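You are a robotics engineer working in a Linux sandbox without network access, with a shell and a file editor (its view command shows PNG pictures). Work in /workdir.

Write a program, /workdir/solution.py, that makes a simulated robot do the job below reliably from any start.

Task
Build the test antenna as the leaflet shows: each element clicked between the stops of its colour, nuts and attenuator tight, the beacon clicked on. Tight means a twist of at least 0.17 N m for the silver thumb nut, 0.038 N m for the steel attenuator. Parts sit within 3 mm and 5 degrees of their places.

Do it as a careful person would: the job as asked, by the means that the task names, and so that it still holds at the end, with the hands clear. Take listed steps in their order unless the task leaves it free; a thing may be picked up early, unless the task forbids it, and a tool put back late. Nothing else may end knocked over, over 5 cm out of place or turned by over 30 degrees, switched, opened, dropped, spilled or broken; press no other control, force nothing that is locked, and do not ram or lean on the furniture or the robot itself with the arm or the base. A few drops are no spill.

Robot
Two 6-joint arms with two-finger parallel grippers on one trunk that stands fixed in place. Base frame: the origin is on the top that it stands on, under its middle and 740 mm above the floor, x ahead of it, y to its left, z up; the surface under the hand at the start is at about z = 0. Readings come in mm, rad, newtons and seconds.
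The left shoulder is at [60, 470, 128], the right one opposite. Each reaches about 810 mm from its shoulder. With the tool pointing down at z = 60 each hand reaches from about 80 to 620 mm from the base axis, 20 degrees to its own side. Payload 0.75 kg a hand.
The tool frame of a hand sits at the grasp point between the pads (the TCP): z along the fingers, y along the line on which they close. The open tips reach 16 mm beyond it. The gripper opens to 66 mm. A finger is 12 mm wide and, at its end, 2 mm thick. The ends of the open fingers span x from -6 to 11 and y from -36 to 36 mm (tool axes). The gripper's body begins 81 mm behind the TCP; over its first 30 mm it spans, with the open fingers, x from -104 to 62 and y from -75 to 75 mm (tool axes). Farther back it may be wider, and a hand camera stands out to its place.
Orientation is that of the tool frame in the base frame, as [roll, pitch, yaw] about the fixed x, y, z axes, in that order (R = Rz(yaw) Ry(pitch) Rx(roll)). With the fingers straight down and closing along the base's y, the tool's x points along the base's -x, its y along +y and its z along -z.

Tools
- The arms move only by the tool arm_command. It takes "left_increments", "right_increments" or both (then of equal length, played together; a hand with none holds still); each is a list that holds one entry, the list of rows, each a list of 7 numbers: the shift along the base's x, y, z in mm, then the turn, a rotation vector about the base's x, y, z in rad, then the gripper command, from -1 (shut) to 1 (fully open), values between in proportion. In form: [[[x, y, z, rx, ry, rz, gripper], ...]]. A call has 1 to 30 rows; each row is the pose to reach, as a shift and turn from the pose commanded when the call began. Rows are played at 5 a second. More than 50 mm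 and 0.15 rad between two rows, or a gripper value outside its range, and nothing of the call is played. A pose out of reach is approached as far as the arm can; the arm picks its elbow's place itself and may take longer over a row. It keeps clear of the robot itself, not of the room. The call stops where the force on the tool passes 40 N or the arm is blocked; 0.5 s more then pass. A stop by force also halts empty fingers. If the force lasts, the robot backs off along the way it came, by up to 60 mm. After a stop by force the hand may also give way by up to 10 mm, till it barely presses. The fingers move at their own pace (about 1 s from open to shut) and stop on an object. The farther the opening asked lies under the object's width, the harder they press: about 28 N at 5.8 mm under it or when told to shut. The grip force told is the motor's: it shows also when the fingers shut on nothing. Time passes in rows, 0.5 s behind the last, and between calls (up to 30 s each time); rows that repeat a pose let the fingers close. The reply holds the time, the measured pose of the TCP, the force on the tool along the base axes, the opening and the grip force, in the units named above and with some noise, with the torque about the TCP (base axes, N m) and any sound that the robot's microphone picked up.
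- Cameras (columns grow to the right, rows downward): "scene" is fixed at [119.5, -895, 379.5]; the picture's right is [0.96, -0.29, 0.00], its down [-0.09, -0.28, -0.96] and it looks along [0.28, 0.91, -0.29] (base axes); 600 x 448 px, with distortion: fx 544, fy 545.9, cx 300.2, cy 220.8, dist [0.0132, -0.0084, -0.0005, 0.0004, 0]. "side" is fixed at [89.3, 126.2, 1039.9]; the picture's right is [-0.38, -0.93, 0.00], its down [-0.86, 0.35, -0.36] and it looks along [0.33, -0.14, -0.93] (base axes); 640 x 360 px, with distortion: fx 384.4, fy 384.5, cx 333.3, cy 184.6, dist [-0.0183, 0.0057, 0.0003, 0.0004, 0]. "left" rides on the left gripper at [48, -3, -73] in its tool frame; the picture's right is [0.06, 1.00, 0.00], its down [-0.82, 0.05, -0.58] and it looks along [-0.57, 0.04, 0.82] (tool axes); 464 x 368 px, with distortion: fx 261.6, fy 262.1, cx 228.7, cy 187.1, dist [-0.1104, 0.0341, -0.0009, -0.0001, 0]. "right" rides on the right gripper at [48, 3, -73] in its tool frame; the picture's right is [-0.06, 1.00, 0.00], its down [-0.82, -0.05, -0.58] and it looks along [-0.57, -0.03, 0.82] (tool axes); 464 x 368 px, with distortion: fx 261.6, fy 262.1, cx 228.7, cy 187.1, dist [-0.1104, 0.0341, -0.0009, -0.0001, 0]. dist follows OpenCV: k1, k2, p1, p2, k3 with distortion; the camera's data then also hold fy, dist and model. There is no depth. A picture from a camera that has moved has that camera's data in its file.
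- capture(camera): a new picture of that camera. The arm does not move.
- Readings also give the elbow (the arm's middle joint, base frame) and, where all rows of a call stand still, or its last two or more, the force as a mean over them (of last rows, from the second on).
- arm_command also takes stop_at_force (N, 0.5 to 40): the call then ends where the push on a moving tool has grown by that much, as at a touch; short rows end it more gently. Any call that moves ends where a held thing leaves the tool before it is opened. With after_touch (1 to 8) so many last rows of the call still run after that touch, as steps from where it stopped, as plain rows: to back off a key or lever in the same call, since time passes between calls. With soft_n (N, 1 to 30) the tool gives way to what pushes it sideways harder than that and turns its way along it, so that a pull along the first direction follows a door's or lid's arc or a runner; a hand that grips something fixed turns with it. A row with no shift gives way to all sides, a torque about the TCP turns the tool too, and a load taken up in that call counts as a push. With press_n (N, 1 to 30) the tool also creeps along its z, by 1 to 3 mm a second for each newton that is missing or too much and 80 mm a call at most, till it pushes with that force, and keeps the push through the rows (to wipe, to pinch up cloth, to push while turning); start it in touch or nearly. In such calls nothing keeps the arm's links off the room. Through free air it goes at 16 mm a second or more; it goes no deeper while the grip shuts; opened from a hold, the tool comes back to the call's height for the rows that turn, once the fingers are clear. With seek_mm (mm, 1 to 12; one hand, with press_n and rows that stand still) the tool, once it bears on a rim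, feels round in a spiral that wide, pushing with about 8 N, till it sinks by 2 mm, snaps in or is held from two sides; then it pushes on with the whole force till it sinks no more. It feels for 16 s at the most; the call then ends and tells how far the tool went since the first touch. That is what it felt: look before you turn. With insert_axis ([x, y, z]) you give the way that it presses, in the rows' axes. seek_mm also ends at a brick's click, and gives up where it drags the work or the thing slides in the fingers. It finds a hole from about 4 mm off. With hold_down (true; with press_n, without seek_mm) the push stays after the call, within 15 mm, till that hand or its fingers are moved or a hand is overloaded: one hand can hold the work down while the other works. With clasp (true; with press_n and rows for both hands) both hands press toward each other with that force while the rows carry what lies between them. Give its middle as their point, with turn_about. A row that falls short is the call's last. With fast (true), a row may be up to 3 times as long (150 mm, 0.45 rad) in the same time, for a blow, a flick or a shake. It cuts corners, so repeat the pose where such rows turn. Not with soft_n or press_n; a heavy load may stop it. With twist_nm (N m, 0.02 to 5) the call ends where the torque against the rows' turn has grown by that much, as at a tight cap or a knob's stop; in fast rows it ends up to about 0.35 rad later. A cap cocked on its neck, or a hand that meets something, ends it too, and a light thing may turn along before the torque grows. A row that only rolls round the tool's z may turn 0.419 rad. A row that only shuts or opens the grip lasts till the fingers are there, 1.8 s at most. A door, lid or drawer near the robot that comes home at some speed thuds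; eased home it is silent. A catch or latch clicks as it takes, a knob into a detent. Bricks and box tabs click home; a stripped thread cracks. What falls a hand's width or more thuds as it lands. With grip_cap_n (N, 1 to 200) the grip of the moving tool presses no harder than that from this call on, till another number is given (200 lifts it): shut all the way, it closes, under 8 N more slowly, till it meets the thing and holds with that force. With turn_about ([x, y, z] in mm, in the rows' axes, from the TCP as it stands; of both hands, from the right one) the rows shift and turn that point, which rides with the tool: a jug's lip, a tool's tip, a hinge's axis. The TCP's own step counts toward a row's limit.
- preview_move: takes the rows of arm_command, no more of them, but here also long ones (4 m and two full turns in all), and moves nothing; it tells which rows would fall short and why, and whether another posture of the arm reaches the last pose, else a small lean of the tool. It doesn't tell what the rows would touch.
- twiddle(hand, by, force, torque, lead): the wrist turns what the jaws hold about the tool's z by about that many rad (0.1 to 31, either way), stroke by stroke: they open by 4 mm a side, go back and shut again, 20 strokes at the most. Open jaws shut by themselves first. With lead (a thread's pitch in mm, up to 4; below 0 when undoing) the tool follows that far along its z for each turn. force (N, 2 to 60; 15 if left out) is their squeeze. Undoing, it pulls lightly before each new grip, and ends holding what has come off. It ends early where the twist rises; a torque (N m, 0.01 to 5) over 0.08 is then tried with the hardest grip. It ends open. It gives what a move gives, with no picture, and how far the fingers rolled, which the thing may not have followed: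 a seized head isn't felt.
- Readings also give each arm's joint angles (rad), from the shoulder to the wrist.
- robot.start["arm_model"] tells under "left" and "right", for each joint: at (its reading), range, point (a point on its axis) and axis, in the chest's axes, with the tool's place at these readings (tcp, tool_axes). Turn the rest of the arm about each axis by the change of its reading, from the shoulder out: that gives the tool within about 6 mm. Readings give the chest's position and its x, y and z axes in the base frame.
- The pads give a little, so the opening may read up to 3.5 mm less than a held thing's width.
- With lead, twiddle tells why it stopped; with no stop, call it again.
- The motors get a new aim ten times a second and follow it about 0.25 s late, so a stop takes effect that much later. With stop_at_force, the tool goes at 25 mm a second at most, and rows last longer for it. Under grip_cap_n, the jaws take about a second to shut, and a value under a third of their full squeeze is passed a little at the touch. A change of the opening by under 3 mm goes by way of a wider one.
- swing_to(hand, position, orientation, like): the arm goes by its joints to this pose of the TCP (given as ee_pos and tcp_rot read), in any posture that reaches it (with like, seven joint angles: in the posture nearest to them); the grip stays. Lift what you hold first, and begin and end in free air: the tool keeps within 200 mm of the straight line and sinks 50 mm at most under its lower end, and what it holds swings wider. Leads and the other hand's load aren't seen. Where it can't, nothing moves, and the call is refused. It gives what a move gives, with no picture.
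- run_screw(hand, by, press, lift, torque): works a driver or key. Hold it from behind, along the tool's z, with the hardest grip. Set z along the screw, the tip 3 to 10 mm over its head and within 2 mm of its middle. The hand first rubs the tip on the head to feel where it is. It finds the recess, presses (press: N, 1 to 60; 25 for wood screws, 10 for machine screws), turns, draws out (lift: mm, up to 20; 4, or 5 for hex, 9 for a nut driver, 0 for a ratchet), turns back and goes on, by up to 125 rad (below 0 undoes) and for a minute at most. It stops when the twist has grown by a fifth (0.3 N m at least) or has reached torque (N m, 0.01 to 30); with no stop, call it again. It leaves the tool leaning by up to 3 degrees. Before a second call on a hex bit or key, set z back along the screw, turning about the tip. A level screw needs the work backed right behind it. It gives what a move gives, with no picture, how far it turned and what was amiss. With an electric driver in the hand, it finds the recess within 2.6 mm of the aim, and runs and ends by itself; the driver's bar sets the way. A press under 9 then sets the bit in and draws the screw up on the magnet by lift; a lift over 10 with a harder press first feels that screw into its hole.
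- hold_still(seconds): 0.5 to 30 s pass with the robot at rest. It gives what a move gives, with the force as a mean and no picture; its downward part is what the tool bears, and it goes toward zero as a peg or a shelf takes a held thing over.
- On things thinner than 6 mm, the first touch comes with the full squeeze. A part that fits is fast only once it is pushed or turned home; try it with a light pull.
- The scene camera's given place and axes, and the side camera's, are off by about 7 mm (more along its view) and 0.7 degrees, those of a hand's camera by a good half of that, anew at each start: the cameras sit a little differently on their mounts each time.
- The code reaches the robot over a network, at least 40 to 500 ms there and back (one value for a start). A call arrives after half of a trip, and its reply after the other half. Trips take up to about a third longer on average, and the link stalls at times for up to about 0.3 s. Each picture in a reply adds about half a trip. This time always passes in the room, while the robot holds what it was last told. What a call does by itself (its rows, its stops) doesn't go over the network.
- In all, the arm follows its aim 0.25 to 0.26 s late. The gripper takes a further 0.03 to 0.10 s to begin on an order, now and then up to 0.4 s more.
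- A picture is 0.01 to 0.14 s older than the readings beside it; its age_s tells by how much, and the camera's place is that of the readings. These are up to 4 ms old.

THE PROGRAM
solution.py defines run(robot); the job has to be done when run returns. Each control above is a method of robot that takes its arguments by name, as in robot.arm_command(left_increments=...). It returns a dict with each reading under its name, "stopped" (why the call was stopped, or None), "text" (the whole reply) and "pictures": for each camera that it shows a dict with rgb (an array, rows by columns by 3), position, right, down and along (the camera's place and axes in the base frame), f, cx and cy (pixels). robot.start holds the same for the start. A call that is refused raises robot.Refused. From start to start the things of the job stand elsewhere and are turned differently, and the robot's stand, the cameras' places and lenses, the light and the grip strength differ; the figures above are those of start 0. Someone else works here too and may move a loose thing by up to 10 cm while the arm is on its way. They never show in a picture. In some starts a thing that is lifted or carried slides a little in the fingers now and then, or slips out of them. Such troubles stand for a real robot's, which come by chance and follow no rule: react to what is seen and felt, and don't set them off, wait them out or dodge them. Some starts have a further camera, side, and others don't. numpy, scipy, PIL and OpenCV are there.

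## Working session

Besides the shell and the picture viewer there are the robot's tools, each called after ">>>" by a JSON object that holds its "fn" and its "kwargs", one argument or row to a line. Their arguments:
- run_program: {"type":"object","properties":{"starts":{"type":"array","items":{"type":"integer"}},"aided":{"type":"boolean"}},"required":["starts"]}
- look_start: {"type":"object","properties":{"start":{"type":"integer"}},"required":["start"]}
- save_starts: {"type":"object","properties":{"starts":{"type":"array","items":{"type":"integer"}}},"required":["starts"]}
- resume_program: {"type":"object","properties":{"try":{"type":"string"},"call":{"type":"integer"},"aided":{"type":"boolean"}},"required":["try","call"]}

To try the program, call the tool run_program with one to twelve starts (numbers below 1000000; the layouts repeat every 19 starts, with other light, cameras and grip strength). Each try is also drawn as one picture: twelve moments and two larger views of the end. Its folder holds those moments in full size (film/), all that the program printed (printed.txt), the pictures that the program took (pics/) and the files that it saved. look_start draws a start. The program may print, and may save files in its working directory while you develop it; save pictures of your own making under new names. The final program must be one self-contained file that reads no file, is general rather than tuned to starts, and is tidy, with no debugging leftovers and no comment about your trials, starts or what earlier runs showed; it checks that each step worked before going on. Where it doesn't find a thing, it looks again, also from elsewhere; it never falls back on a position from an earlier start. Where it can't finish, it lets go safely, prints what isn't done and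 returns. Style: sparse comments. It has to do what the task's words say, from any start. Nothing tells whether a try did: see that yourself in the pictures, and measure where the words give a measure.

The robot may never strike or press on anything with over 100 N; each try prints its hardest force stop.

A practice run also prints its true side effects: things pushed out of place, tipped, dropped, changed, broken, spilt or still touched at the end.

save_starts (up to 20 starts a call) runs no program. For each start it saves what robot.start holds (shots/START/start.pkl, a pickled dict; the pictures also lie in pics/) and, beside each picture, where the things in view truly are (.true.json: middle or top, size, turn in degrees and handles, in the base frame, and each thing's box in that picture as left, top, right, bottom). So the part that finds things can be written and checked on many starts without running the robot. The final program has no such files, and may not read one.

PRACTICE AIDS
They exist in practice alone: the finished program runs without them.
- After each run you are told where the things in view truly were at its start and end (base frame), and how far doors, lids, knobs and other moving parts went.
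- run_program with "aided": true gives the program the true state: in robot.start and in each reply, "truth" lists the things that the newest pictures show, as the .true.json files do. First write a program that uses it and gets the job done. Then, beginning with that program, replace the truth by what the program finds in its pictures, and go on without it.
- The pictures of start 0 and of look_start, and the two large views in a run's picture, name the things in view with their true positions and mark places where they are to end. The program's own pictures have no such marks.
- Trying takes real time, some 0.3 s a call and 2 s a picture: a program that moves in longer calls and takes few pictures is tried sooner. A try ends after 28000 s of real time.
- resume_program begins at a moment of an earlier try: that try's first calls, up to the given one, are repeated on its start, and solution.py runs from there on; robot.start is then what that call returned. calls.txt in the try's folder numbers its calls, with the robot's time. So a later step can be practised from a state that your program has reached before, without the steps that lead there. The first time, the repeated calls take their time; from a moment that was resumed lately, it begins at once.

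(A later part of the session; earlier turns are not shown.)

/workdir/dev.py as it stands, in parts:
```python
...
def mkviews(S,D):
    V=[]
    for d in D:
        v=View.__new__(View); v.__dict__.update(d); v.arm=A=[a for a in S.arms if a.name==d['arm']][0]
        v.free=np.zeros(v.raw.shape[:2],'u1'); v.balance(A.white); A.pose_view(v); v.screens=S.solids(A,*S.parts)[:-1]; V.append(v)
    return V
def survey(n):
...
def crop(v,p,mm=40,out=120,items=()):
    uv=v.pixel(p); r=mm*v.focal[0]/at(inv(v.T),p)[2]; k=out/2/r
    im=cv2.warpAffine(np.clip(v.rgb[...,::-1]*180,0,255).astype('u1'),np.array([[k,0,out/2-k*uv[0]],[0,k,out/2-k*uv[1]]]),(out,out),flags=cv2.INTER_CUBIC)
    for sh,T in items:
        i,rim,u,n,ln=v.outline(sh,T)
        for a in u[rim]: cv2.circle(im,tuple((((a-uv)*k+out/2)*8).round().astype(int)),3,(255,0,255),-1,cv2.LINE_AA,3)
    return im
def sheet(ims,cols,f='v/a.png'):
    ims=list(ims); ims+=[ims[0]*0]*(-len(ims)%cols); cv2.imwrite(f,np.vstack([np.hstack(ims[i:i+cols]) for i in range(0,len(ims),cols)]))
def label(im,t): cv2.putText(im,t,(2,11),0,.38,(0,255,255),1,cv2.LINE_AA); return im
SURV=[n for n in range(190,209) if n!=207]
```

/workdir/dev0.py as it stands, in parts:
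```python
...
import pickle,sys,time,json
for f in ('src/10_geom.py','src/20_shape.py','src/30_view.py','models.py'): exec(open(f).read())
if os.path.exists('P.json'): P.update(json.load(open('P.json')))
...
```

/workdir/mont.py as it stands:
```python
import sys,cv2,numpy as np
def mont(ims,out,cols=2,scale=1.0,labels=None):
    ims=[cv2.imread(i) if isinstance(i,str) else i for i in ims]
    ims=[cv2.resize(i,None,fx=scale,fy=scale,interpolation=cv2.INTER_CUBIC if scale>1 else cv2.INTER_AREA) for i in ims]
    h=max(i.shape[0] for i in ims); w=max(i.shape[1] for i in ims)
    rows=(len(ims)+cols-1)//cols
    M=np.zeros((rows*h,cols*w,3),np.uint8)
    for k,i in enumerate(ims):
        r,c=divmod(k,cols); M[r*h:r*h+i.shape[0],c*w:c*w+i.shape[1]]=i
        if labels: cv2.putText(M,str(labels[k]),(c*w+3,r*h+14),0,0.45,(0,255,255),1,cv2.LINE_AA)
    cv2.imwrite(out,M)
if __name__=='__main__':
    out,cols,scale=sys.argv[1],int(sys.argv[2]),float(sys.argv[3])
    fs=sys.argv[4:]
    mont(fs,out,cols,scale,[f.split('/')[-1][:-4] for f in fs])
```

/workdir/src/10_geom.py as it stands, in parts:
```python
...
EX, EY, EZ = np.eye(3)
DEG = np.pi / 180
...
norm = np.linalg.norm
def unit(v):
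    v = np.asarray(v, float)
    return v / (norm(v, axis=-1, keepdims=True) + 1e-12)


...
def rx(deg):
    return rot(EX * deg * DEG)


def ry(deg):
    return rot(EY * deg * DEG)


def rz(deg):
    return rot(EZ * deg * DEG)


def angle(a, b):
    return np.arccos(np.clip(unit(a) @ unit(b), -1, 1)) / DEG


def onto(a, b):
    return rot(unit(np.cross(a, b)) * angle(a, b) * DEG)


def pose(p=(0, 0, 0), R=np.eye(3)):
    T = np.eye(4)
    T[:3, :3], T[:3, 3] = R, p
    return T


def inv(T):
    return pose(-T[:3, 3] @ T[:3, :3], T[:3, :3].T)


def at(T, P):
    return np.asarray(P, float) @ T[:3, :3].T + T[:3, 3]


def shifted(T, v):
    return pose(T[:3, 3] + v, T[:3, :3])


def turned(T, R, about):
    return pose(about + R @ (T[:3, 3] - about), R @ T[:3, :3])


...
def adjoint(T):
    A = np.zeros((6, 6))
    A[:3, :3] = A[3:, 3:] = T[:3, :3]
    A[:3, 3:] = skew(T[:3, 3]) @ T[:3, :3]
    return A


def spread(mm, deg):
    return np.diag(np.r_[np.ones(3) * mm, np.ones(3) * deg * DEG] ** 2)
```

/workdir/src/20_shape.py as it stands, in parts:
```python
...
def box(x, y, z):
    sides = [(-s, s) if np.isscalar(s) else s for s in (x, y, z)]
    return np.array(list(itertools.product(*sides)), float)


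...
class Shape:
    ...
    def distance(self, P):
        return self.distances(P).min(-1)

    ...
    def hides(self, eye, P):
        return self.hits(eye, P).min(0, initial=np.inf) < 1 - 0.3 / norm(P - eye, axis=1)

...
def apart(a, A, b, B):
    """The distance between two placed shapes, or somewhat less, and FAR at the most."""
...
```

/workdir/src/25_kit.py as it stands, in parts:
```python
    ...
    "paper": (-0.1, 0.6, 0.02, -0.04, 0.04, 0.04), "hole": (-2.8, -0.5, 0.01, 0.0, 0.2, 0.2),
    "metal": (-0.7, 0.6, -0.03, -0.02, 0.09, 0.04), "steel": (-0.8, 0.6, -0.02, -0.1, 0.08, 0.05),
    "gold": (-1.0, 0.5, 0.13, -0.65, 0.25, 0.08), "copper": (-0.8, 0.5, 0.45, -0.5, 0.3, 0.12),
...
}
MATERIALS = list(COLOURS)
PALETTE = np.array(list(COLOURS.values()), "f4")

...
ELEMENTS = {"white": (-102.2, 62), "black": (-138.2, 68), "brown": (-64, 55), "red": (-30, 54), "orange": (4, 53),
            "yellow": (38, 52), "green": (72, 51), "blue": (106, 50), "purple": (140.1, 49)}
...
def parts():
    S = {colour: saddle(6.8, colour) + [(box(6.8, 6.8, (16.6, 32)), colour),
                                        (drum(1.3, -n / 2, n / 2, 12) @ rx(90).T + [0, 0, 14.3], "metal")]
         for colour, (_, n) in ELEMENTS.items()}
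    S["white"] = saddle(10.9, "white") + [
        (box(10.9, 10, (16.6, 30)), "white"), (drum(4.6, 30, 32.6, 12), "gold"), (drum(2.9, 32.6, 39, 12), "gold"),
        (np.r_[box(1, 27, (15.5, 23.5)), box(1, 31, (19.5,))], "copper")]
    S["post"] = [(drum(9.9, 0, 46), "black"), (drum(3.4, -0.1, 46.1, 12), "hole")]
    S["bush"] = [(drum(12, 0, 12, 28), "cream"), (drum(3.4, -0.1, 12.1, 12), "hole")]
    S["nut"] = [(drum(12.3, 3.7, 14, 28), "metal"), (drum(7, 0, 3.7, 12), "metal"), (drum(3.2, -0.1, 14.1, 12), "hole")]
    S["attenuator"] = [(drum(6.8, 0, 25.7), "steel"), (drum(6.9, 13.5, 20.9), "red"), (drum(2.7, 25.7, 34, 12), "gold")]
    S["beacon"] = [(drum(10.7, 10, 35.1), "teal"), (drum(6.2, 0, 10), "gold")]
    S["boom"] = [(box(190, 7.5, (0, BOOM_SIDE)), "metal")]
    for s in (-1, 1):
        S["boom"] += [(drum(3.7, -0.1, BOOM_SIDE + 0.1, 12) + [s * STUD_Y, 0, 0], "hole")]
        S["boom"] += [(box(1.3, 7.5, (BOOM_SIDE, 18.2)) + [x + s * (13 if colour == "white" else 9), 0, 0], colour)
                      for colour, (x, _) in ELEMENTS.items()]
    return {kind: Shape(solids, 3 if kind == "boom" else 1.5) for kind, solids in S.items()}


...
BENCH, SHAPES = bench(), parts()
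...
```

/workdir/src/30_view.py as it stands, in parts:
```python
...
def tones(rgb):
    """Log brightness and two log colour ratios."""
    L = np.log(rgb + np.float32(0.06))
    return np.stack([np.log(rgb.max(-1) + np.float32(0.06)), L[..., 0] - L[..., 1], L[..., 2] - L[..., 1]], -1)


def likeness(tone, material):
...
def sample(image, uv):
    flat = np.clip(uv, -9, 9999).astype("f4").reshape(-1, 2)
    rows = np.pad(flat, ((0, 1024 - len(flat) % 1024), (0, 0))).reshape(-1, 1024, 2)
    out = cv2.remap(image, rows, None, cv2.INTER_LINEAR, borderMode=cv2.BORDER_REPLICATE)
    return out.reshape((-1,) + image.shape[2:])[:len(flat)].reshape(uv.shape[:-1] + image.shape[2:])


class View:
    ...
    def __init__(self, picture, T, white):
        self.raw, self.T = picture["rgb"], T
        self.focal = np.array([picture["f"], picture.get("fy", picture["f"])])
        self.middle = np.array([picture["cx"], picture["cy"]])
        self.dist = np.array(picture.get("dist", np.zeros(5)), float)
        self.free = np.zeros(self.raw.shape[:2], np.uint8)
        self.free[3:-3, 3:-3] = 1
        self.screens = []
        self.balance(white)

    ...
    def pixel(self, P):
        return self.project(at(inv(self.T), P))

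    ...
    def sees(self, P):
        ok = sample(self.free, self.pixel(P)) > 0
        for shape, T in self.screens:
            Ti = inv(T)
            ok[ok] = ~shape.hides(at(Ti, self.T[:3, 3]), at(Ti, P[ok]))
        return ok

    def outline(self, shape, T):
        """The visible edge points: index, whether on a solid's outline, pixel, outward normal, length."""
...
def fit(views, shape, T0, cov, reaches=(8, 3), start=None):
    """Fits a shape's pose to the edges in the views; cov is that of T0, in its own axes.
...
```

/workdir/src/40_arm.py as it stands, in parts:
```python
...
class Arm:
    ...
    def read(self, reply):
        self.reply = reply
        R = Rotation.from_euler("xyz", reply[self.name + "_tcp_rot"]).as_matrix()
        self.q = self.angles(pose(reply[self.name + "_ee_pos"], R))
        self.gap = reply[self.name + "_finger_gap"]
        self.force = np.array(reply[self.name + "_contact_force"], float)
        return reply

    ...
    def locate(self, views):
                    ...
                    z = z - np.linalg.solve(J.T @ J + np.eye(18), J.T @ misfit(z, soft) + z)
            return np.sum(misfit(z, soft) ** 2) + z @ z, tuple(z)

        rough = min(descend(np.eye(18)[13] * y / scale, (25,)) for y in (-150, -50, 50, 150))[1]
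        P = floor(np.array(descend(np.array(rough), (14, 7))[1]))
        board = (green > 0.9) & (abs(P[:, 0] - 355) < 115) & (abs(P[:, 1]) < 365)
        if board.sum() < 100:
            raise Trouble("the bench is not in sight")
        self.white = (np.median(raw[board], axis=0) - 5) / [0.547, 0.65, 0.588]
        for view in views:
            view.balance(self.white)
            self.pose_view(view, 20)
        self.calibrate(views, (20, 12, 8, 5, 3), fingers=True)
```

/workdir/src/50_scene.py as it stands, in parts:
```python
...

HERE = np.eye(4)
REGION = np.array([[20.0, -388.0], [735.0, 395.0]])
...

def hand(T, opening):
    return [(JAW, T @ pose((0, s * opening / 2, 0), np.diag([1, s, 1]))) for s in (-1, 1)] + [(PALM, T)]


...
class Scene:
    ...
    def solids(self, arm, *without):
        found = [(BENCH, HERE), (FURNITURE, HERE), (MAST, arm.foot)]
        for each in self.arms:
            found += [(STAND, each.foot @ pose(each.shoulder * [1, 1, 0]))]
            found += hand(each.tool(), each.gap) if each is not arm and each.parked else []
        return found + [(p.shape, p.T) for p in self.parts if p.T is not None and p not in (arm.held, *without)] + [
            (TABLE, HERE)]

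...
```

```bash
cd /workdir && python3 - <<'E'
s=open('src/25_kit.py').read()
i=s.index('    "metal": (-0.7'); j=s.index('}\nMATERIALS')
s=s[:i]+'''    "metal": (-0.8, 0.6, -0.04, -0.02, 0.1, 0.05), "steel": (-0.85, 0.6, -0.02, -0.11, 0.08, 0.08),
    "gold": (-0.9, 0.5, 0.13, -0.6, 0.22, 0.07), "copper": (-0.8, 0.5, 0.35, -0.38, 0.22, 0.1),
    "black": (-2.6, -0.7, -0.06, -0.04, 0.13, 0.06), "white": (-0.6, 0.6, 0.0, -0.04, 0.05, 0.06),
    "cream": (-0.75, 0.6, -0.01, -0.06, 0.07, 0.06), "brown": (-1.5, -0.2, 0.33, -0.28, 0.13, 0.08),
    "red": (-1.0, 0.5, 0.95, -0.1, 0.3, 0.1), "orange": (-0.75, 0.5, 0.5, -0.75, 0.27, 0.12),
    "yellow": (-0.6, 0.6, 0.12, -1.1, 0.38, 0.08), "green": (-1.0, 0.3, -0.78, -0.57, 0.3, 0.07),
    "blue": (-1.0, 0.4, -0.53, 0.5, 0.23, 0.11), "purple": (-1.2, 0.3, 0.39, 0.62, 0.23, 0.1),
    "teal": (-1.2, 0.1, -0.7, 0.0, 0.22, 0.06),
'''+s[j:]
open('src/25_kit.py','w').write(s)
s=open('src/40_arm.py').read()
s=s.replace('''        self.white = (np.median(raw[board], axis=0) - 5) / [0.547, 0.65, 0.588]
''','''        raw = raw[board] - 5
        self.white = np.median(raw / raw[:, 1:2], axis=0) * np.median(raw[:, 1]) / [0.545, 0.65, 0.591]
''')
open('src/40_arm.py','w').write(s)
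s=open('src/30_view.py').read()
s=s.replace("        self.screens = []\n","        self.screens, self.traces = [], {}\n")
open('src/30_view.py','w').write(s)
s=open('dev.py').read()
s=s.replace("v.free=np.zeros(","v.traces={}; v.free=np.zeros(")
open('dev.py','w').write(s)
E
cat > src/45_find.py <<'E'
# ---------------------------------------------------------------- finding parts

HERE = np.eye(4)
REGION = np.array([[20.0, -388.0], [735.0, 395.0]])
ROUND = ("post", "bush", "nut", "attenuator", "beacon")
TELLTALE = {"white": ("gold", "copper"), "post": ("black",), "bush": ("cream",), "nut": ("metal",),
            "attenuator": ("red", "gold"), "beacon": ("teal",)}


def heights():
    plan = np.zeros((900, 800), "f4")
    for solid in sorted(BENCH.solids, key=lambda v: v[:, 2].max()):
        if solid[:, 2].max() < 30 and np.ptp(solid[:, 0]) > 6:
            corners = cv2.convexHull((solid[:, :2] + [0, 450]).round().astype(np.int32))
            cv2.fillConvexPoly(plan, corners, solid[:, 2].max())
    return plan


HEIGHTS = heights()


def floor(P):
    return sample(HEIGHTS, np.asarray(P)[..., :2] + np.float32([0, 450]))


def rested(shape, T):
    P = at(T, shape.probes)
    return shifted(T, np.max(floor(P) - P[:, 2]) * EZ)


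def grid(region, pitch, height):
    P = np.stack(np.meshgrid(*[np.arange(a, b + 1, pitch) for a, b in np.transpose(region)]), -1)
    return np.dstack([P, floor(P) + height])


def edges(rgb):
    gx, gy = [cv2.Sobel(rgb, -1, i, 1 - i, scale=0.25) for i in (1, 0)]
    xx, yy, xy = (gx * gx).sum(2), (gy * gy).sum(2), (gx * gy).sum(2)
    return np.sqrt((xx + yy) / (rgb.mean(2) + 0.15)), np.arctan2(2 * xy, xx - yy) / 2


def trace(view, material):
    """Where the picture has edges of a material that are not the bench's own."""
    if not view.traces:
        contrast, plain = edges(view.rgb)[0], view.free.copy()
        _, _, uv, normal, length = view.outline(BENCH, HERE)
        along = normal[:, ::-1] * [1, -1] * length[:, None] / 2
        cv2.polylines(plain, np.stack([uv - along, uv + along], 1).round().astype(np.int32), False, 0, 4)
        view.traces[None] = (plain * contrast ** 2 / (contrast ** 2 + 0.1 ** 2))[::2, ::2]
    if material not in view.traces:
        like = likeness(tones(view.rgb[::2, ::2]), MATERIALS.index(material))
        blur = min(3 * view.focal[0] / (view.T[2, 3] - 20), 10)
        view.traces[material] = cv2.GaussianBlur(cv2.dilate(like, None) * view.traces[None], (0, 0), blur)
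    return view.traces[material]


def attitudes(kind):
    if kind in ROUND:
        tilts = (20, 40, 60, 75, 90) + ((105, 120, 150, 180) if kind not in ("post", "bush") else ())
        return np.array([np.eye(3)] + [rz(yaw) @ ry(t) for t in tilts for yaw in range(0, 360, 15)])
    tilts = [(0, 0), (22, 0), (38, 0), (0, 90), (0, 65), (0, 110), (0, 25), (18, 90), (-18, 90), (140, 0), (180, 0)]
    return np.array([rz(yaw) @ rx(a) @ ry(b) for a, b in tilts for yaw in range(0, 360 if a % 180 + b else 180, 12)])


def guesses(views, kind, place, count):
    """The resting poses near a place whose outlines best follow the edges, roughly scored."""
    shape, R = SHAPES[kind], attitudes(kind).astype("f4")
    rng = np.random.default_rng(0)
    corners = (shape.hull[np.unique((shape.hull / 4).round(), axis=0, return_index=True)[1]] - shape.middle).astype("f4")
    corners = corners @ R.transpose(0, 2, 1)
    spots = grid(place[:2] + [[-12], [12]], 3, 0).reshape(-1, 3).astype("f4")
    middles = np.repeat(spots[None], len(R), 0)
    middles[..., 2] = (floor(corners[:, None] + spots[:, None]) - corners[:, None, :, 2]).max(2)
    chosen = rng.permutation(len(shape.points))[:500]
    skin = rng.permutation(len(shape.skin))[:40]
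    materials, which = np.unique(np.r_[shape.material[shape.owner[chosen]], shape.skin_material[skin]], return_inverse=True)
    flat = np.stack(np.meshgrid(*[np.arange(-64, 64)] * 2), -1)
    total, weight = 0, 0
    for view in views:
        sight = unit(view.T[:3, 3] - place)
        axes = onto(EZ, sight)[:, :2].astype("f4")
        uv = view.pixel(place + flat @ axes.T)
        blur = 0.45 * norm(uv[64, 65] - uv[64, 64])
        rgb, free = sample(cv2.GaussianBlur(view.rgb, (0, 0), blur), uv), sample(view.free, uv) > 0
        contrast, facing = edges(rgb)
        like = np.array([likeness(tones(rgb), m) for m in materials])
        bins = [contrast / (contrast + 0.1) * np.cos(facing - k * np.pi / 8) ** 6 for k in range(8)]
        maps = [[cv2.blur(cv2.dilate(np.float32(b * cv2.dilate(m, None)), None), (3, 3)) for b in bins] for m in like]
        maps, like = np.where(free, maps, 0.25).astype("f4").ravel(), np.where(free, like, 0.5).astype("f4").ravel()

        def index(P):
            return (P @ axes).round().astype(np.int32) @ np.int32([1, 128])

        f1, f2 = [sight @ R @ n[chosen].T > 0 for n in (shape.n1, shape.n2)]
        along = shape.along[chosen] @ R.transpose(0, 2, 1) @ axes
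        w = ((f1 != f2) + 0.3 * (f1 & f2 & shape.sharp[chosen])) * norm(along, axis=2)
        layer = 8 * which[:len(chosen)] + (np.arctan2(along[..., 0], -along[..., 1]) * 8 / np.pi).round().astype(int) % 8
        rim = index((shape.points[chosen] - shape.middle) @ R.transpose(0, 2, 1)) + 128 * 128 * layer
        keep = np.argsort(-w * rng.uniform(0.5, 1, len(chosen)), 1)[:, :80]
        rim, w = np.take_along_axis(rim, keep, 1), np.take_along_axis(w, keep, 1).astype("f4")
        inside = index((shape.skin[skin] - shape.middle) @ R.transpose(0, 2, 1)) + 128 * 128 * which[len(chosen):]
        origin = index(middles - place)[..., None] + 64 * 129
        score = np.einsum("rsk,rk->rs", maps[origin + rim[:, None]], w / w.sum(1, keepdims=True))
        total, weight = total + score * np.sqrt(like[origin + inside[:, None]].mean(2)), weight + 1
    best = total.argmax(1)
    order = np.argsort(-total.max(1) * np.where(R[:, 2, 2] > 0.99, 1.1, 1))[:count]
    return [(total[r, best[r]] / weight, pose(middles[r, best[r]] - R[r] @ shape.middle, attitudes(kind)[r])) for r in order]


def complexion(views, shape, T):
    """How well the surface has its colours, and how yellow it is where it isn't overexposed."""
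    like, yellow = [np.zeros(1)], [np.zeros(1)]
    for view in views:
        eye = at(inv(T), view.T[:3, 3])
        ok = ((unit(eye - shape.skin) * shape.skin_normal).sum(1) > 0.35) & view.sees(at(T, shape.skin))
        ok[ok] = ~shape.hides(eye, shape.skin[ok])
        uv = view.pixel(at(T, shape.skin[ok]))
        tone = tones(sample(view.rgb, uv))
        like.append(likeness(tone, shape.skin_material[ok]))
        yellow.append((tone @ [0, 0.5, -1])[sample(view.raw, uv).max(1, initial=0) < 210])
    return np.concatenate(like).mean(), np.median(np.concatenate(yellow))


def nearest_views(views, shape, T, most=4):
    P = at(T, shape.middle) + box(9, 9, (8,)) if shape.radius < 100 else at(T, shape.skin[::20]) + 10 * EZ
    worth = [view.sees(P).mean() ** 2 / norm(view.T[:3, 3] - P.mean(0)) for view in views]
    return [views[i] for i in np.argsort(worth)[::-1][:most] if worth[i] > max(0.5 * max(worth), 1e-4)]


def refine(views, kind, T):
    """Fits a rough pose, standing upright if that explains the pictures as well. Gives the score and the pose."""
    shape = SHAPES[kind]
    centred = adjoint(pose(shape.middle))
    degrees = np.array([5, 3, 2] if kind == "boom" else [10, 10, 0.01 if kind in ROUND else 10])
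    reaches = (12, 7, 4, 3) if kind == "boom" else (6, 3, 3)
    T, _, score = fit(views, shape, T, centred @ spread(4, degrees) @ centred.T, reaches)
    score -= 0.02 * np.clip(abs((rested(shape, T) - T)[2, 3]) - 2, 0, 6)
    if angle(T[:3, 2], EZ) < 14 and kind != "boom":
        upright = turned(T, onto(T[:3, 2], EZ), at(T, shape.middle))
        level = min(np.unique(floor(at(upright, shape.probes)).round()), key=lambda z: abs(z - upright[2, 3]))
        upright[2, 3] = level if abs(level - upright[2, 3]) < 3 else upright[2, 3]
        upright, _, other = fit(views, shape, upright, spread(np.array([2, 2, 0.2]), degrees * [0.02, 0.02, 1]), (3, 3))
        if other + 0.04 > score:
            T, score = upright, other + 0.04
    like, yellow = complexion(views, shape, T)
    if kind in ("bush", "nut"):
        score *= 1 - np.clip((0.045 - yellow if kind == "bush" else yellow - 0.025) * 20, 0, 0.4)
    return score * np.sqrt(like), T


class Search:
    """Looks for parts in a region, first where all pictures agree on edges of the right colour."""

    def __init__(self, views, region):
        self.views, self.maps = views, {}
        self.points = grid(region, 4, 16)
        self.points[..., 2] = cv2.GaussianBlur(self.points[..., 2], (0, 0), 3)
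        P = self.points.reshape(-1, 3)
        self.weights = [(view.sees(P) * (300 / norm(view.T[:3, 3] - P, axis=1)) ** 3 * unit(view.T[:3, 3] - P)[:, 2])
                        .reshape(self.points.shape[:2]) for view in views]

    def map(self, material):
        if material not in self.maps:
            total = sum(w * np.sqrt(sample(trace(view, material), view.pixel(self.points) / 2))
                        for view, w in zip(self.views, self.weights))
            self.maps[material] = np.float32(total / (sum(self.weights) + 0.1))
        return self.maps[material]

    def booms(self):
        found, cells = [], np.stack(np.meshgrid(*map(np.arange, self.points.shape[1::-1])), -1)
        for yaw in range(0, 360, 3):
            votes = sum(np.minimum(sample(self.map(colour), cells + x / 4 * rz(yaw)[:2, 0]), 0.55)
                        for colour, (x, _) in list(ELEMENTS.items())[3:])
            found.append((votes.max(), yaw, *self.points.reshape(-1, 3)[votes.argmax()]))
        _, yaw, *place = max(found)
        for slide, z, slope in itertools.product((-6, 0, 6), (6, 15), (-2, 0, 2)):
            T = pose((*place[:2], z), rz(yaw) @ ry(slope)) @ pose(slide * EX)
            views = nearest_views(self.views, SHAPES["boom"], T, 5)
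            if views:
                yield refine(views, "boom", T)

    def candidates(self, kind, taken):
        """Scores and poses for a kind of part, best first, apart from the solids that are taken."""
        if kind == "boom":
            return sorted(self.booms(), key=lambda c: -c[0])[:1]
        shape, rough = SHAPES[kind], []
        votes = sum(self.map(material) for material in TELLTALE.get(kind, (kind,)))
        for other, T in taken:
            votes = votes * (other.distance(at(inv(T), self.points)) > 5)
        peaks = (votes >= cv2.dilate(votes, np.ones((7, 7)))) & (votes > 0.15)
        for place in self.points[peaks][np.argsort(-votes[peaks])][:16 if kind in ROUND[:3] else 6]:
            views = nearest_views(self.views, shape, pose(place - shape.middle))
            if views:
                rough.append((guesses(views[:3], kind, place, 6), views))
        rough.sort(key=lambda r: -r[0][0][0])
        found = [max((refine(views, kind, T) for _, T in poses), key=lambda c: c[0])
                 for poses, views in rough[:6] if poses[0][0] > 0.55 * rough[0][0][0][0]]
        return sorted(((score, T) for score, T in found if all(apart(shape, T, *solid) > -3 for solid in taken)),
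                      key=lambda c: -c[0])


E
python3 - <<'E'
s=open('/workdir/src/50_scene.py').read()
i=s.index('HERE = np.eye(4)'); j=s.index('def hand(T, opening)')
s=s[:i]+'\n'+s[j:]
open('/workdir/src/50_scene.py','w').write(s)
E
cat > t8.py <<'E'
from dev import *
from multiprocessing import Pool
ORDER=['boom','red','orange','yellow','green','blue','purple','beacon','white','brown','attenuator','post','black','nut','bush']
def one(n):
    S,V,tr,cl=survey(n); t0=time.time(); X=Search(V,REGION); taken=[]; out=[]; ims=[]
    for k in ORDER:
        c=X.candidates(k,taken); need=2 if k in ROUND[:3] else 1; sh=SHAPES[k]; got=[]
        for sc,T in c:
            if all(apart(sh,T,sh,U)>-3 for _,U in got): got.append((sc,T))
        s=k[:3]+' '
        for sc,T in got[:need]:
            taken.append((sh,T)); p=at(T,sh.middle); u=[t for t in tr if t['kind']==k]; s+='%d'%(100*sc); tilt=angle(T[:3,2],EZ)
            if u:
                t=min(u,key=lambda t:norm(t['centre']-p)); e=norm((t['centre']-p)[:2]); dy=(np.arctan2(T[1,0],T[0,0])/DEG-t['yaw']+90)%180-90
                if e>3 or abs(tilt-t['tilt'])>7 or (k not in ROUND and t['tilt']<10 and abs(dy)>5): s+='[!e%.0f T%.0f/%d y%.0f]'%(e,tilt,t['tilt'],dy)
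            else: s+='(%.0f,%.0f T%.0f)'%(*p[:2],tilt)
            s+=' '
        if len(got)<need: s+='[!MISSING]'
        if len(got)>need and got[need][0]>.4: s+='<%d'%(100*got[need][0])
        out.append(s.strip())
    return '%d %.0fs '%(n,time.time()-t0)+'|'.join(out)
if __name__=='__main__':
    for s in Pool(2).imap(one,[int(a) for a in sys.argv[1:]] or SURV): print(s,flush=True)
E
python3 t8.py 190 191 194 201
```

```text
190 38s boo 81|red 76|ora 83|yel 72|gre 80|blu 75|pur 75|bea 83(450,-60 T1)|whi 63|bro 73|att 67|pos 75[!e454 T0/0 y-43] 65[!e402 T92/0 y-44] <57|bla 83 <43|nut 59[!e190 T69/0 y-90] 43[!e116 T0/0 y-90]|bus 82 49[!e303 T90/0 y6] <46
191 41s boo 68|red 71|ora 69|yel 70|gre 82|blu 71|pur 71|bea 80(451,-60 T0)|whi 67 <66|bro 74|att 65(451,60 T0)|pos 86 78[!e524 T90/0 y18] <66|bla 81 <41|nut 52[!e241 T99/0 y90] 41[!e254 T41/0 y-75]|bus 89 87 <78
194 36s boo 76|red 79|ora 59|yel 84|gre 85|blu 71|pur 76|bea 81(451,-60 T0)|whi 64|bro 82|att 71(462,22 T0) <42|pos 62[!e421 T75/0 y-15] 46[!e350 T56/0 y-0] <46|bla 81 <43|nut 70 49[!e198 T76/0 y90]|bus 85 48[!e266 T55/0 y27] <46
201 34s boo 81|red 83|ora 69|yel 79|gre 88|blu 86|pur 83|bea 82(450,-60 T1)|whi 69|bro 80|att 71(462,75 T0)|pos 91 81 <72|bla 87 <41|nut 64[!e1 T51/0 y-23] 61[!e198 T108/0 y90] <48|bus 71[!e281 T61/0 y-17] 44[!e183 T55/0 y16]
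```

```bash
cd /workdir && cat > t7.py <<'E'
from dev import *
ims=[]
for n in (190,194):
    S,V,tr,cl=survey(n); X=Search(V,REGION)
    for m,k in (('black','post'),('metal','nut'),('cream','bush')):
        im=cv2.cvtColor(cv2.resize((X.map(m)*300).clip(0,255).astype('u1'),None,fx=3,fy=3),cv2.COLOR_GRAY2BGR)
        for t in tr:
            if t['kind']==k: cv2.circle(im,tuple(((t['centre'][:2]-REGION[0])*.75).astype(int)),14,(0,255,0)); print(n,k,[round(g[0],2) for g in guesses(nearest_views(V,SHAPES[k],pose(t['centre']))[:3],k,t['centre'],4)])
        ims.append(im)
sheet(ims,3)
E
python3 t7.py
```

```text
190 post [np.float32(0.65), np.float32(0.42), np.float32(0.41), np.float32(0.41)]
190 post [np.float32(0.74), np.float32(0.4), np.float32(0.4), np.float32(0.4)]
190 nut [np.float32(0.66), np.float32(0.6), np.float32(0.65), np.float32(0.65)]
190 nut [np.float32(0.65), np.float32(0.69), np.float32(0.69), np.float32(0.68)]
190 bush [np.float32(0.64), np.float32(0.69), np.float32(0.68), np.float32(0.68)]
190 bush [np.float32(0.63), np.float32(0.61), np.float32(0.61), np.float32(0.61)]
194 post [np.float32(0.72), np.float32(0.45), np.float32(0.45), np.float32(0.42)]
194 post [np.float32(0.35), np.float32(0.33), np.float32(0.28), np.float32(0.29)]
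194 nut [np.float32(0.64), np.float32(0.68), np.float32(0.68), np.float32(0.68)]
194 nut [np.float32(0.67), np.float32(0.67), np.float32(0.61), np.float32(0.66)]
194 bush [np.float32(0.67), np.float32(0.67), np.float32(0.6), np.float32(0.66)]
194 bush [np.float32(0.67), np.float32(0.72), np.float32(0.72), np.float32(0.71)]
```

View /workdir/v/a.png

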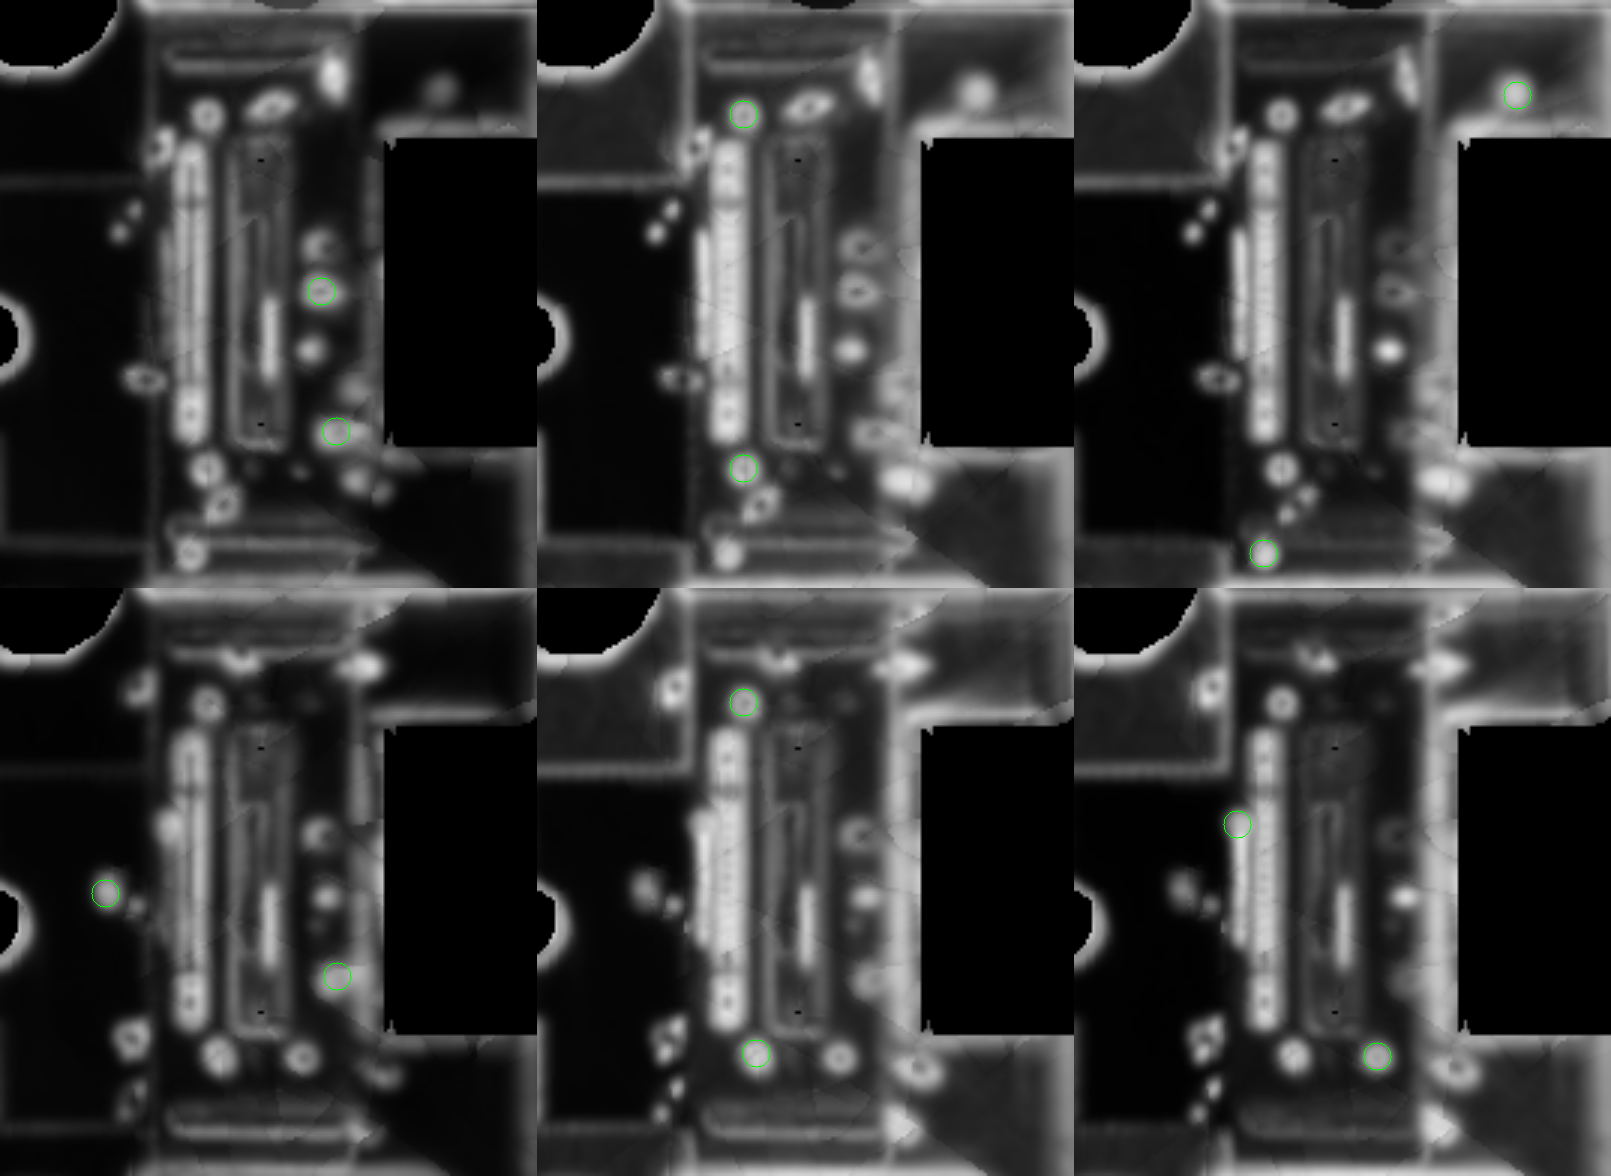

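```bash
cd /workdir && python3 - <<'E'
s=open('src/45_find.py').read()
s=s.replace('''        for other, T in taken:
            votes = votes * (other.distance(at(inv(T), self.points)) > 5)
        peaks = (votes >= cv2.dilate(votes, np.ones((7, 7)))) & (votes > 0.15)
        for place in self.points[peaks][np.argsort(-votes[peaks])][:16 if kind in ROUND[:3] else 6]:''','''        votes = cv2.GaussianBlur(votes, (0, 0), 1.5)
        votes -= 0.6 * np.maximum(*[cv2.morphologyEx(votes, cv2.MORPH_OPEN, np.ones(n)) for n in ((1, 21), (21, 1))])
        for other, T in taken:
            votes *= other.distance(at(inv(T), self.points)) > 6
        peaks = (votes >= cv2.dilate(votes, np.ones((7, 7)))) & (votes > 0.12)
        for place in self.points[peaks][np.argsort(-votes[peaks])][:20 if kind in ROUND[:3] else 5]:''')
open('src/45_find.py','w').write(s)
s=open('src/25_kit.py').read()
s=s.replace('"black": (-2.6, -0.7, -0.06, -0.04, 0.13, 0.06)','"black": (-2.6, -0.85, -0.04, -0.04, 0.12, 0.06)')
open('src/25_kit.py','w').write(s)
s=open('t8.py').read()
s=s.replace("taken=[];","taken=S.solids(S.arms[0])[1:-1];")
s=s.replace("s+='[!e%.0f T%.0f/%d y%.0f]'%(e,tilt,t['tilt'],dy)","s+='[!e%.0f T%.0f/%d y%.0f]'%(e,tilt,t['tilt'],dy); show(k,sc,T)")
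s=s.replace("got[need][0]>.4: s+='<%d'%(100*got[need][0])","got[need][0]>.5: s+='<%d'%(100*got[need][0]); show('<'+k,*got[need])")
s=s.replace("    for k in ORDER:","""    def show(k,sc,T):
        W=nearest_views(V,sh,T)
        ims.extend([label(crop(v,at(T,sh.middle),36,120,[(sh,T)]),'%d %s %d'%(n,k,100*sc)) for v in W[:3]]+[np.zeros((120,120,3),'u1')]*(3-len(W)))
    for k in ORDER:""")
s=s.replace("+'|'.join(out)","+'|'.join(o for o in out if '!' in o or '<' in o or int(o[4:6])<62),ims")
s=s.replace("    for s in Pool(2).imap(one,[int(a) for a in sys.argv[1:]] or SURV): print(s,flush=True)","    I=[]\n    for s,ims in Pool(2).imap(one,[int(a) for a in sys.argv[1:]] or SURV): print(s,flush=True); I+=ims\n    sheet(I[:150],15)")
open('t8.py','w').write(s)
E
python3 t8.py
```

```text
190 30s 
191 31s whi 68 <67|pos 94 [!MISSING]|nut 77 74 <62
192 36s pos 87 38[!e130 T93/0 y-16]|bla 27[!e651 T0/0 y5]|nut 83 74 <72
193 36s bla 32[!e357 T29/0 y64]|nut 74[!e1 T7/0 y-15] 57[!e2 T147/0 y-73] <54
194 34s ora 59|whi 61|pos 87 [!MISSING]|bus 84 43[!e328 T83/0 y80]
195 36s 
196 36s whi 80 <78|pos 94 57[!e201 T34/0 y39]|bla [!MISSING]|nut 82[!e1 T10/0 y-3] 77 <66|bus 72 52 <51
197 33s ora 71[!e3 T0/0 y-1]|pur 81[!e3 T0/0 y-1]|bro 78[!e4 T0/0 y0]|pos 91 70[!e4 T0/0 y44]|nut 73[!e1 T8/0 y19] 66[!e135 T28/0 y81]|bus 87 46[!e348 T0/0 y-16]
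198 36s att 59(450,61 T0)|nut 75 53[!e252 T48/0 y-26]|bus 84 25[!e230 T37/0 y16]
199 33s ora 75 <61|pos 89 [!MISSING]|nut 81[!e136 T0/0 y4] 73 <71|bus 71[!e2 T9/0 y-33] 59
200 32s boo 67[!e2 T14/2 y-0]
201 33s pos 95 80 <51|nut 84 83 <70
202 34s whi 81 <80|nut 84 81 <51
203 36s pos 82 67 <51|bla 85 <53|nut 85 73[!e1 T14/0 y-16] <69
204 35s whi 55|att 29(653,-221 T60)|pos 92 32[!e218 T23/0 y-68]|bla 40[!e196 T0/0 y-16]|bus 87[!e2 T17/0 y7] 86 <59
205 34s whi 36[!e16 T42/0 y-75]|nut 88 88 <73
206 39s whi 35[!e109 T86/38 y-84]|nut 88 78 <58
208 35s nut 78 54[!e92 T141/0 y45]|bus 84 44[!e63 T16/0 y-33]
```

View /workdir/v/a.png

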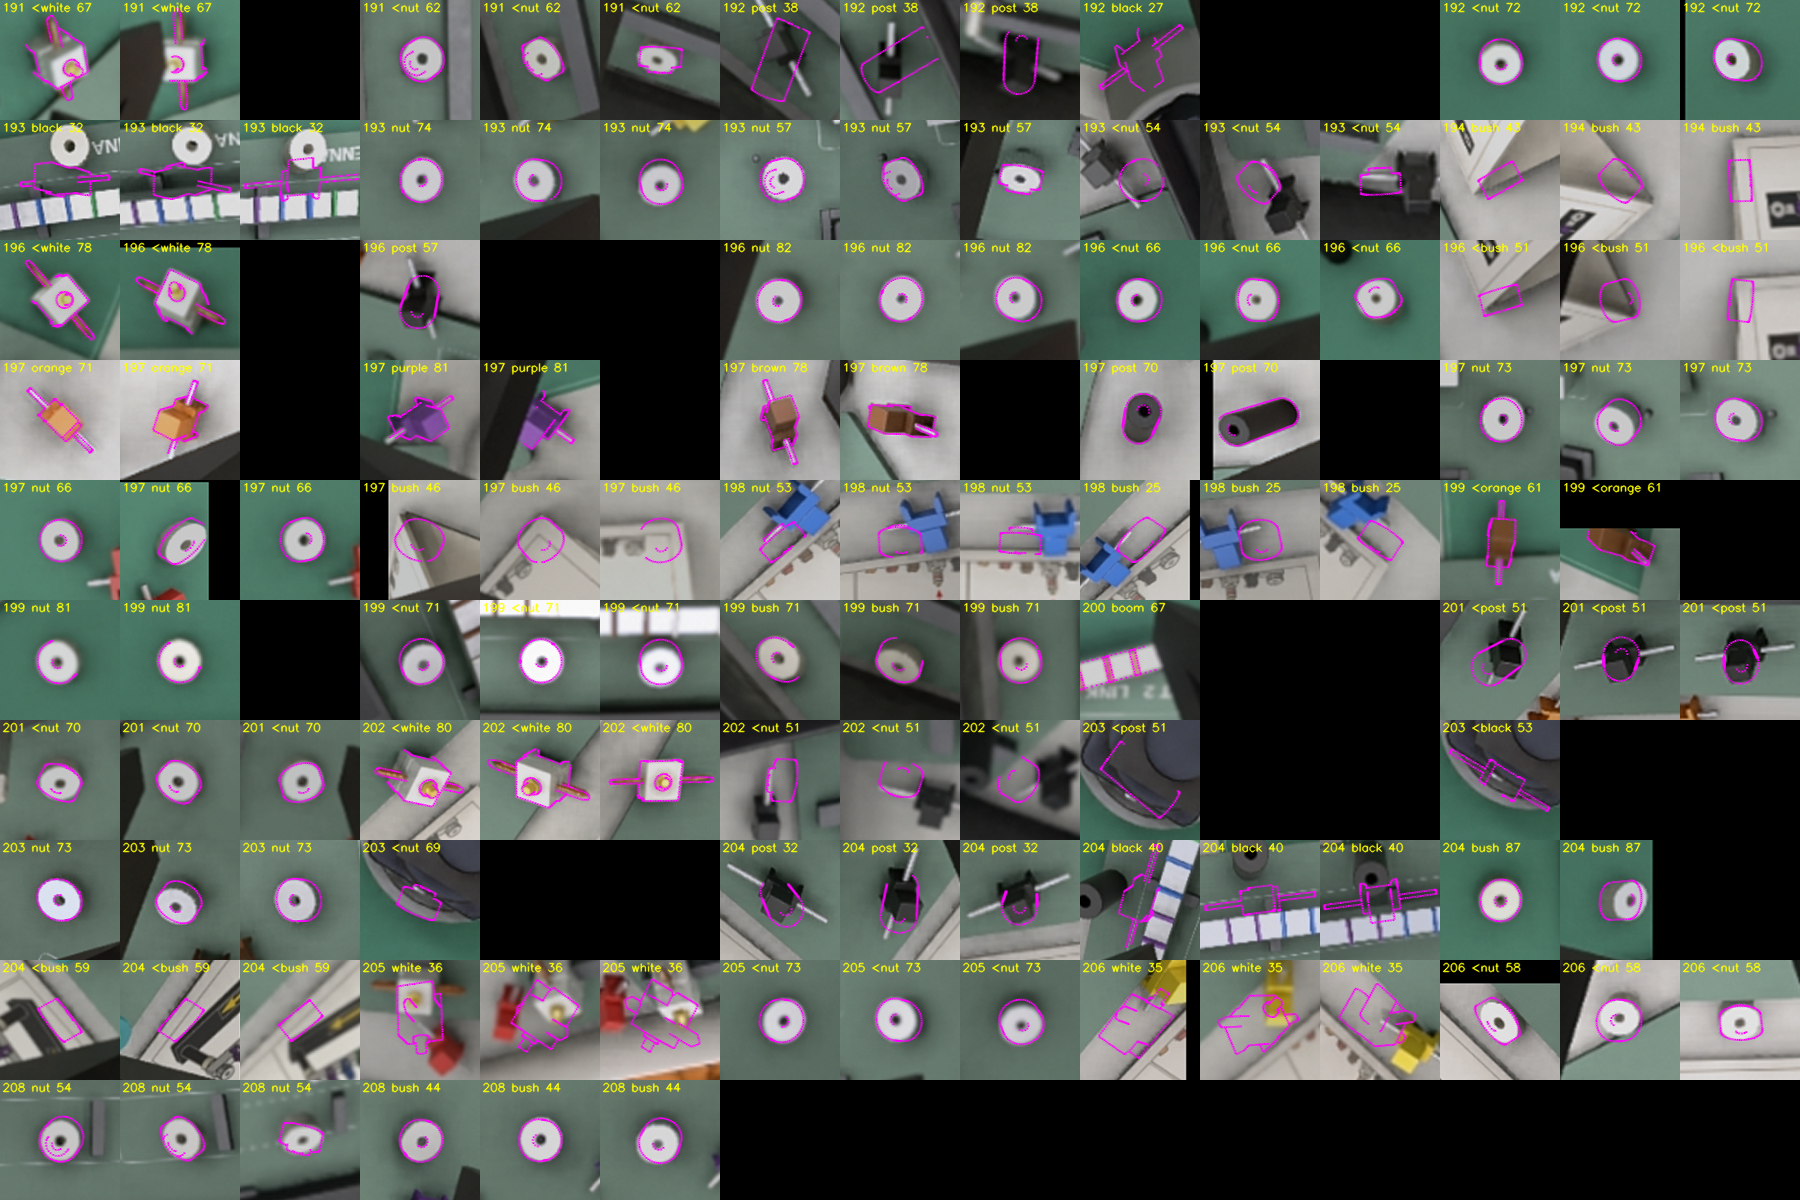

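```bash
cd /workdir && cat > t7.py <<'E'
from dev import *
ims=[]
for n,k in ((191,'post'),(192,'post'),(194,'post'),(196,'post'),(199,'post'),(204,'post'),(193,'black'),(205,'white'),(206,'white')):
    S,V,tr,cl=survey(n); sh=SHAPES[k]
    for t in tr:
        if t['kind']==k:
            W=nearest_views(V,sh,pose(t['centre']-sh.middle)); g=guesses(W[:3],k,t['centre'],4); sc,T=refine(W,k,g[0][1]); print(n,k,t['centre'],['%.2f'%a[0] for a in g],'%.2f'%sc,at(g[0][1],sh.middle)-t['centre'])
            ims+=[label(crop(v,t['centre'],36,120,[(sh,g[0][1])]),'%d %d'%(n,100*g[0][0])) for v in W[:3]]+[np.zeros((120,120,3),'u1')]*(3-len(W))
sheet(ims,15)
E
python3 t7.py
```

```text
191 post [154. 219.  23.] ['0.20', '0.19', '0.18', '0.15'] 0.44 [0.   9.   2.28]
191 post [502.  67.  23.] ['0.52', '0.36', '0.36', '0.36'] 0.90 [0.  0.  0.1]
192 post [168. 113.  23.] ['0.28', '0.24', '0.26', '0.24'] 0.42 [ 3.   -6.    2.28]
192 post [ 382. -242.   31.] ['0.51', '0.41', '0.40', '0.36'] 0.84 [0.  0.  0.1]
194 post [470. 130.  31.] ['0.60', '0.39', '0.37', '0.36'] 0.86 [0.  0.  0.1]
194 post [161.  19.  23.] ['0.27', '0.25', '0.23', '0.22'] 0.31 [ 3.   -9.    2.28]
196 post [383. 248.  31.] ['0.60', '0.39', '0.38', '0.37'] 0.94 [0.  0.  0.1]
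196 post [159. -11.  23.] ['0.43', '0.24', '0.23', '0.23'] 0.77 [0.  0.  0.4]
199 post [ 65. 226.  23.] ['0.21', '0.22', '0.22', '0.21'] 0.56 [0.  0.  0.4]
199 post [ 142. -165.   23.] ['0.49', '0.36', '0.34', '0.33'] 0.90 [ 0.  -3.   0.1]
204 post [ 86. 112.  23.] ['0.19', '0.17', '0.18', '0.17'] 0.49 [-3.    3.    2.28]
204 post [ 234. -131.   31.] ['0.53', '0.37', '0.36', '0.34'] 0.91 [0.  0.  0.1]
193 black [ 514. -348.   16.] ['0.61', '0.55', '0.48', '0.53'] 0.79 [ 0.  0. -0.]
205 white [455. 320.  29.] ['0.40', '0.32', '0.31', '0.34'] 0.78 [ 0.   0.  -1.5]
206 white [500. 227.  22.] ['0.34', '0.32', '0.30', '0.29'] 0.67 [-3.    0.    0.32]
```

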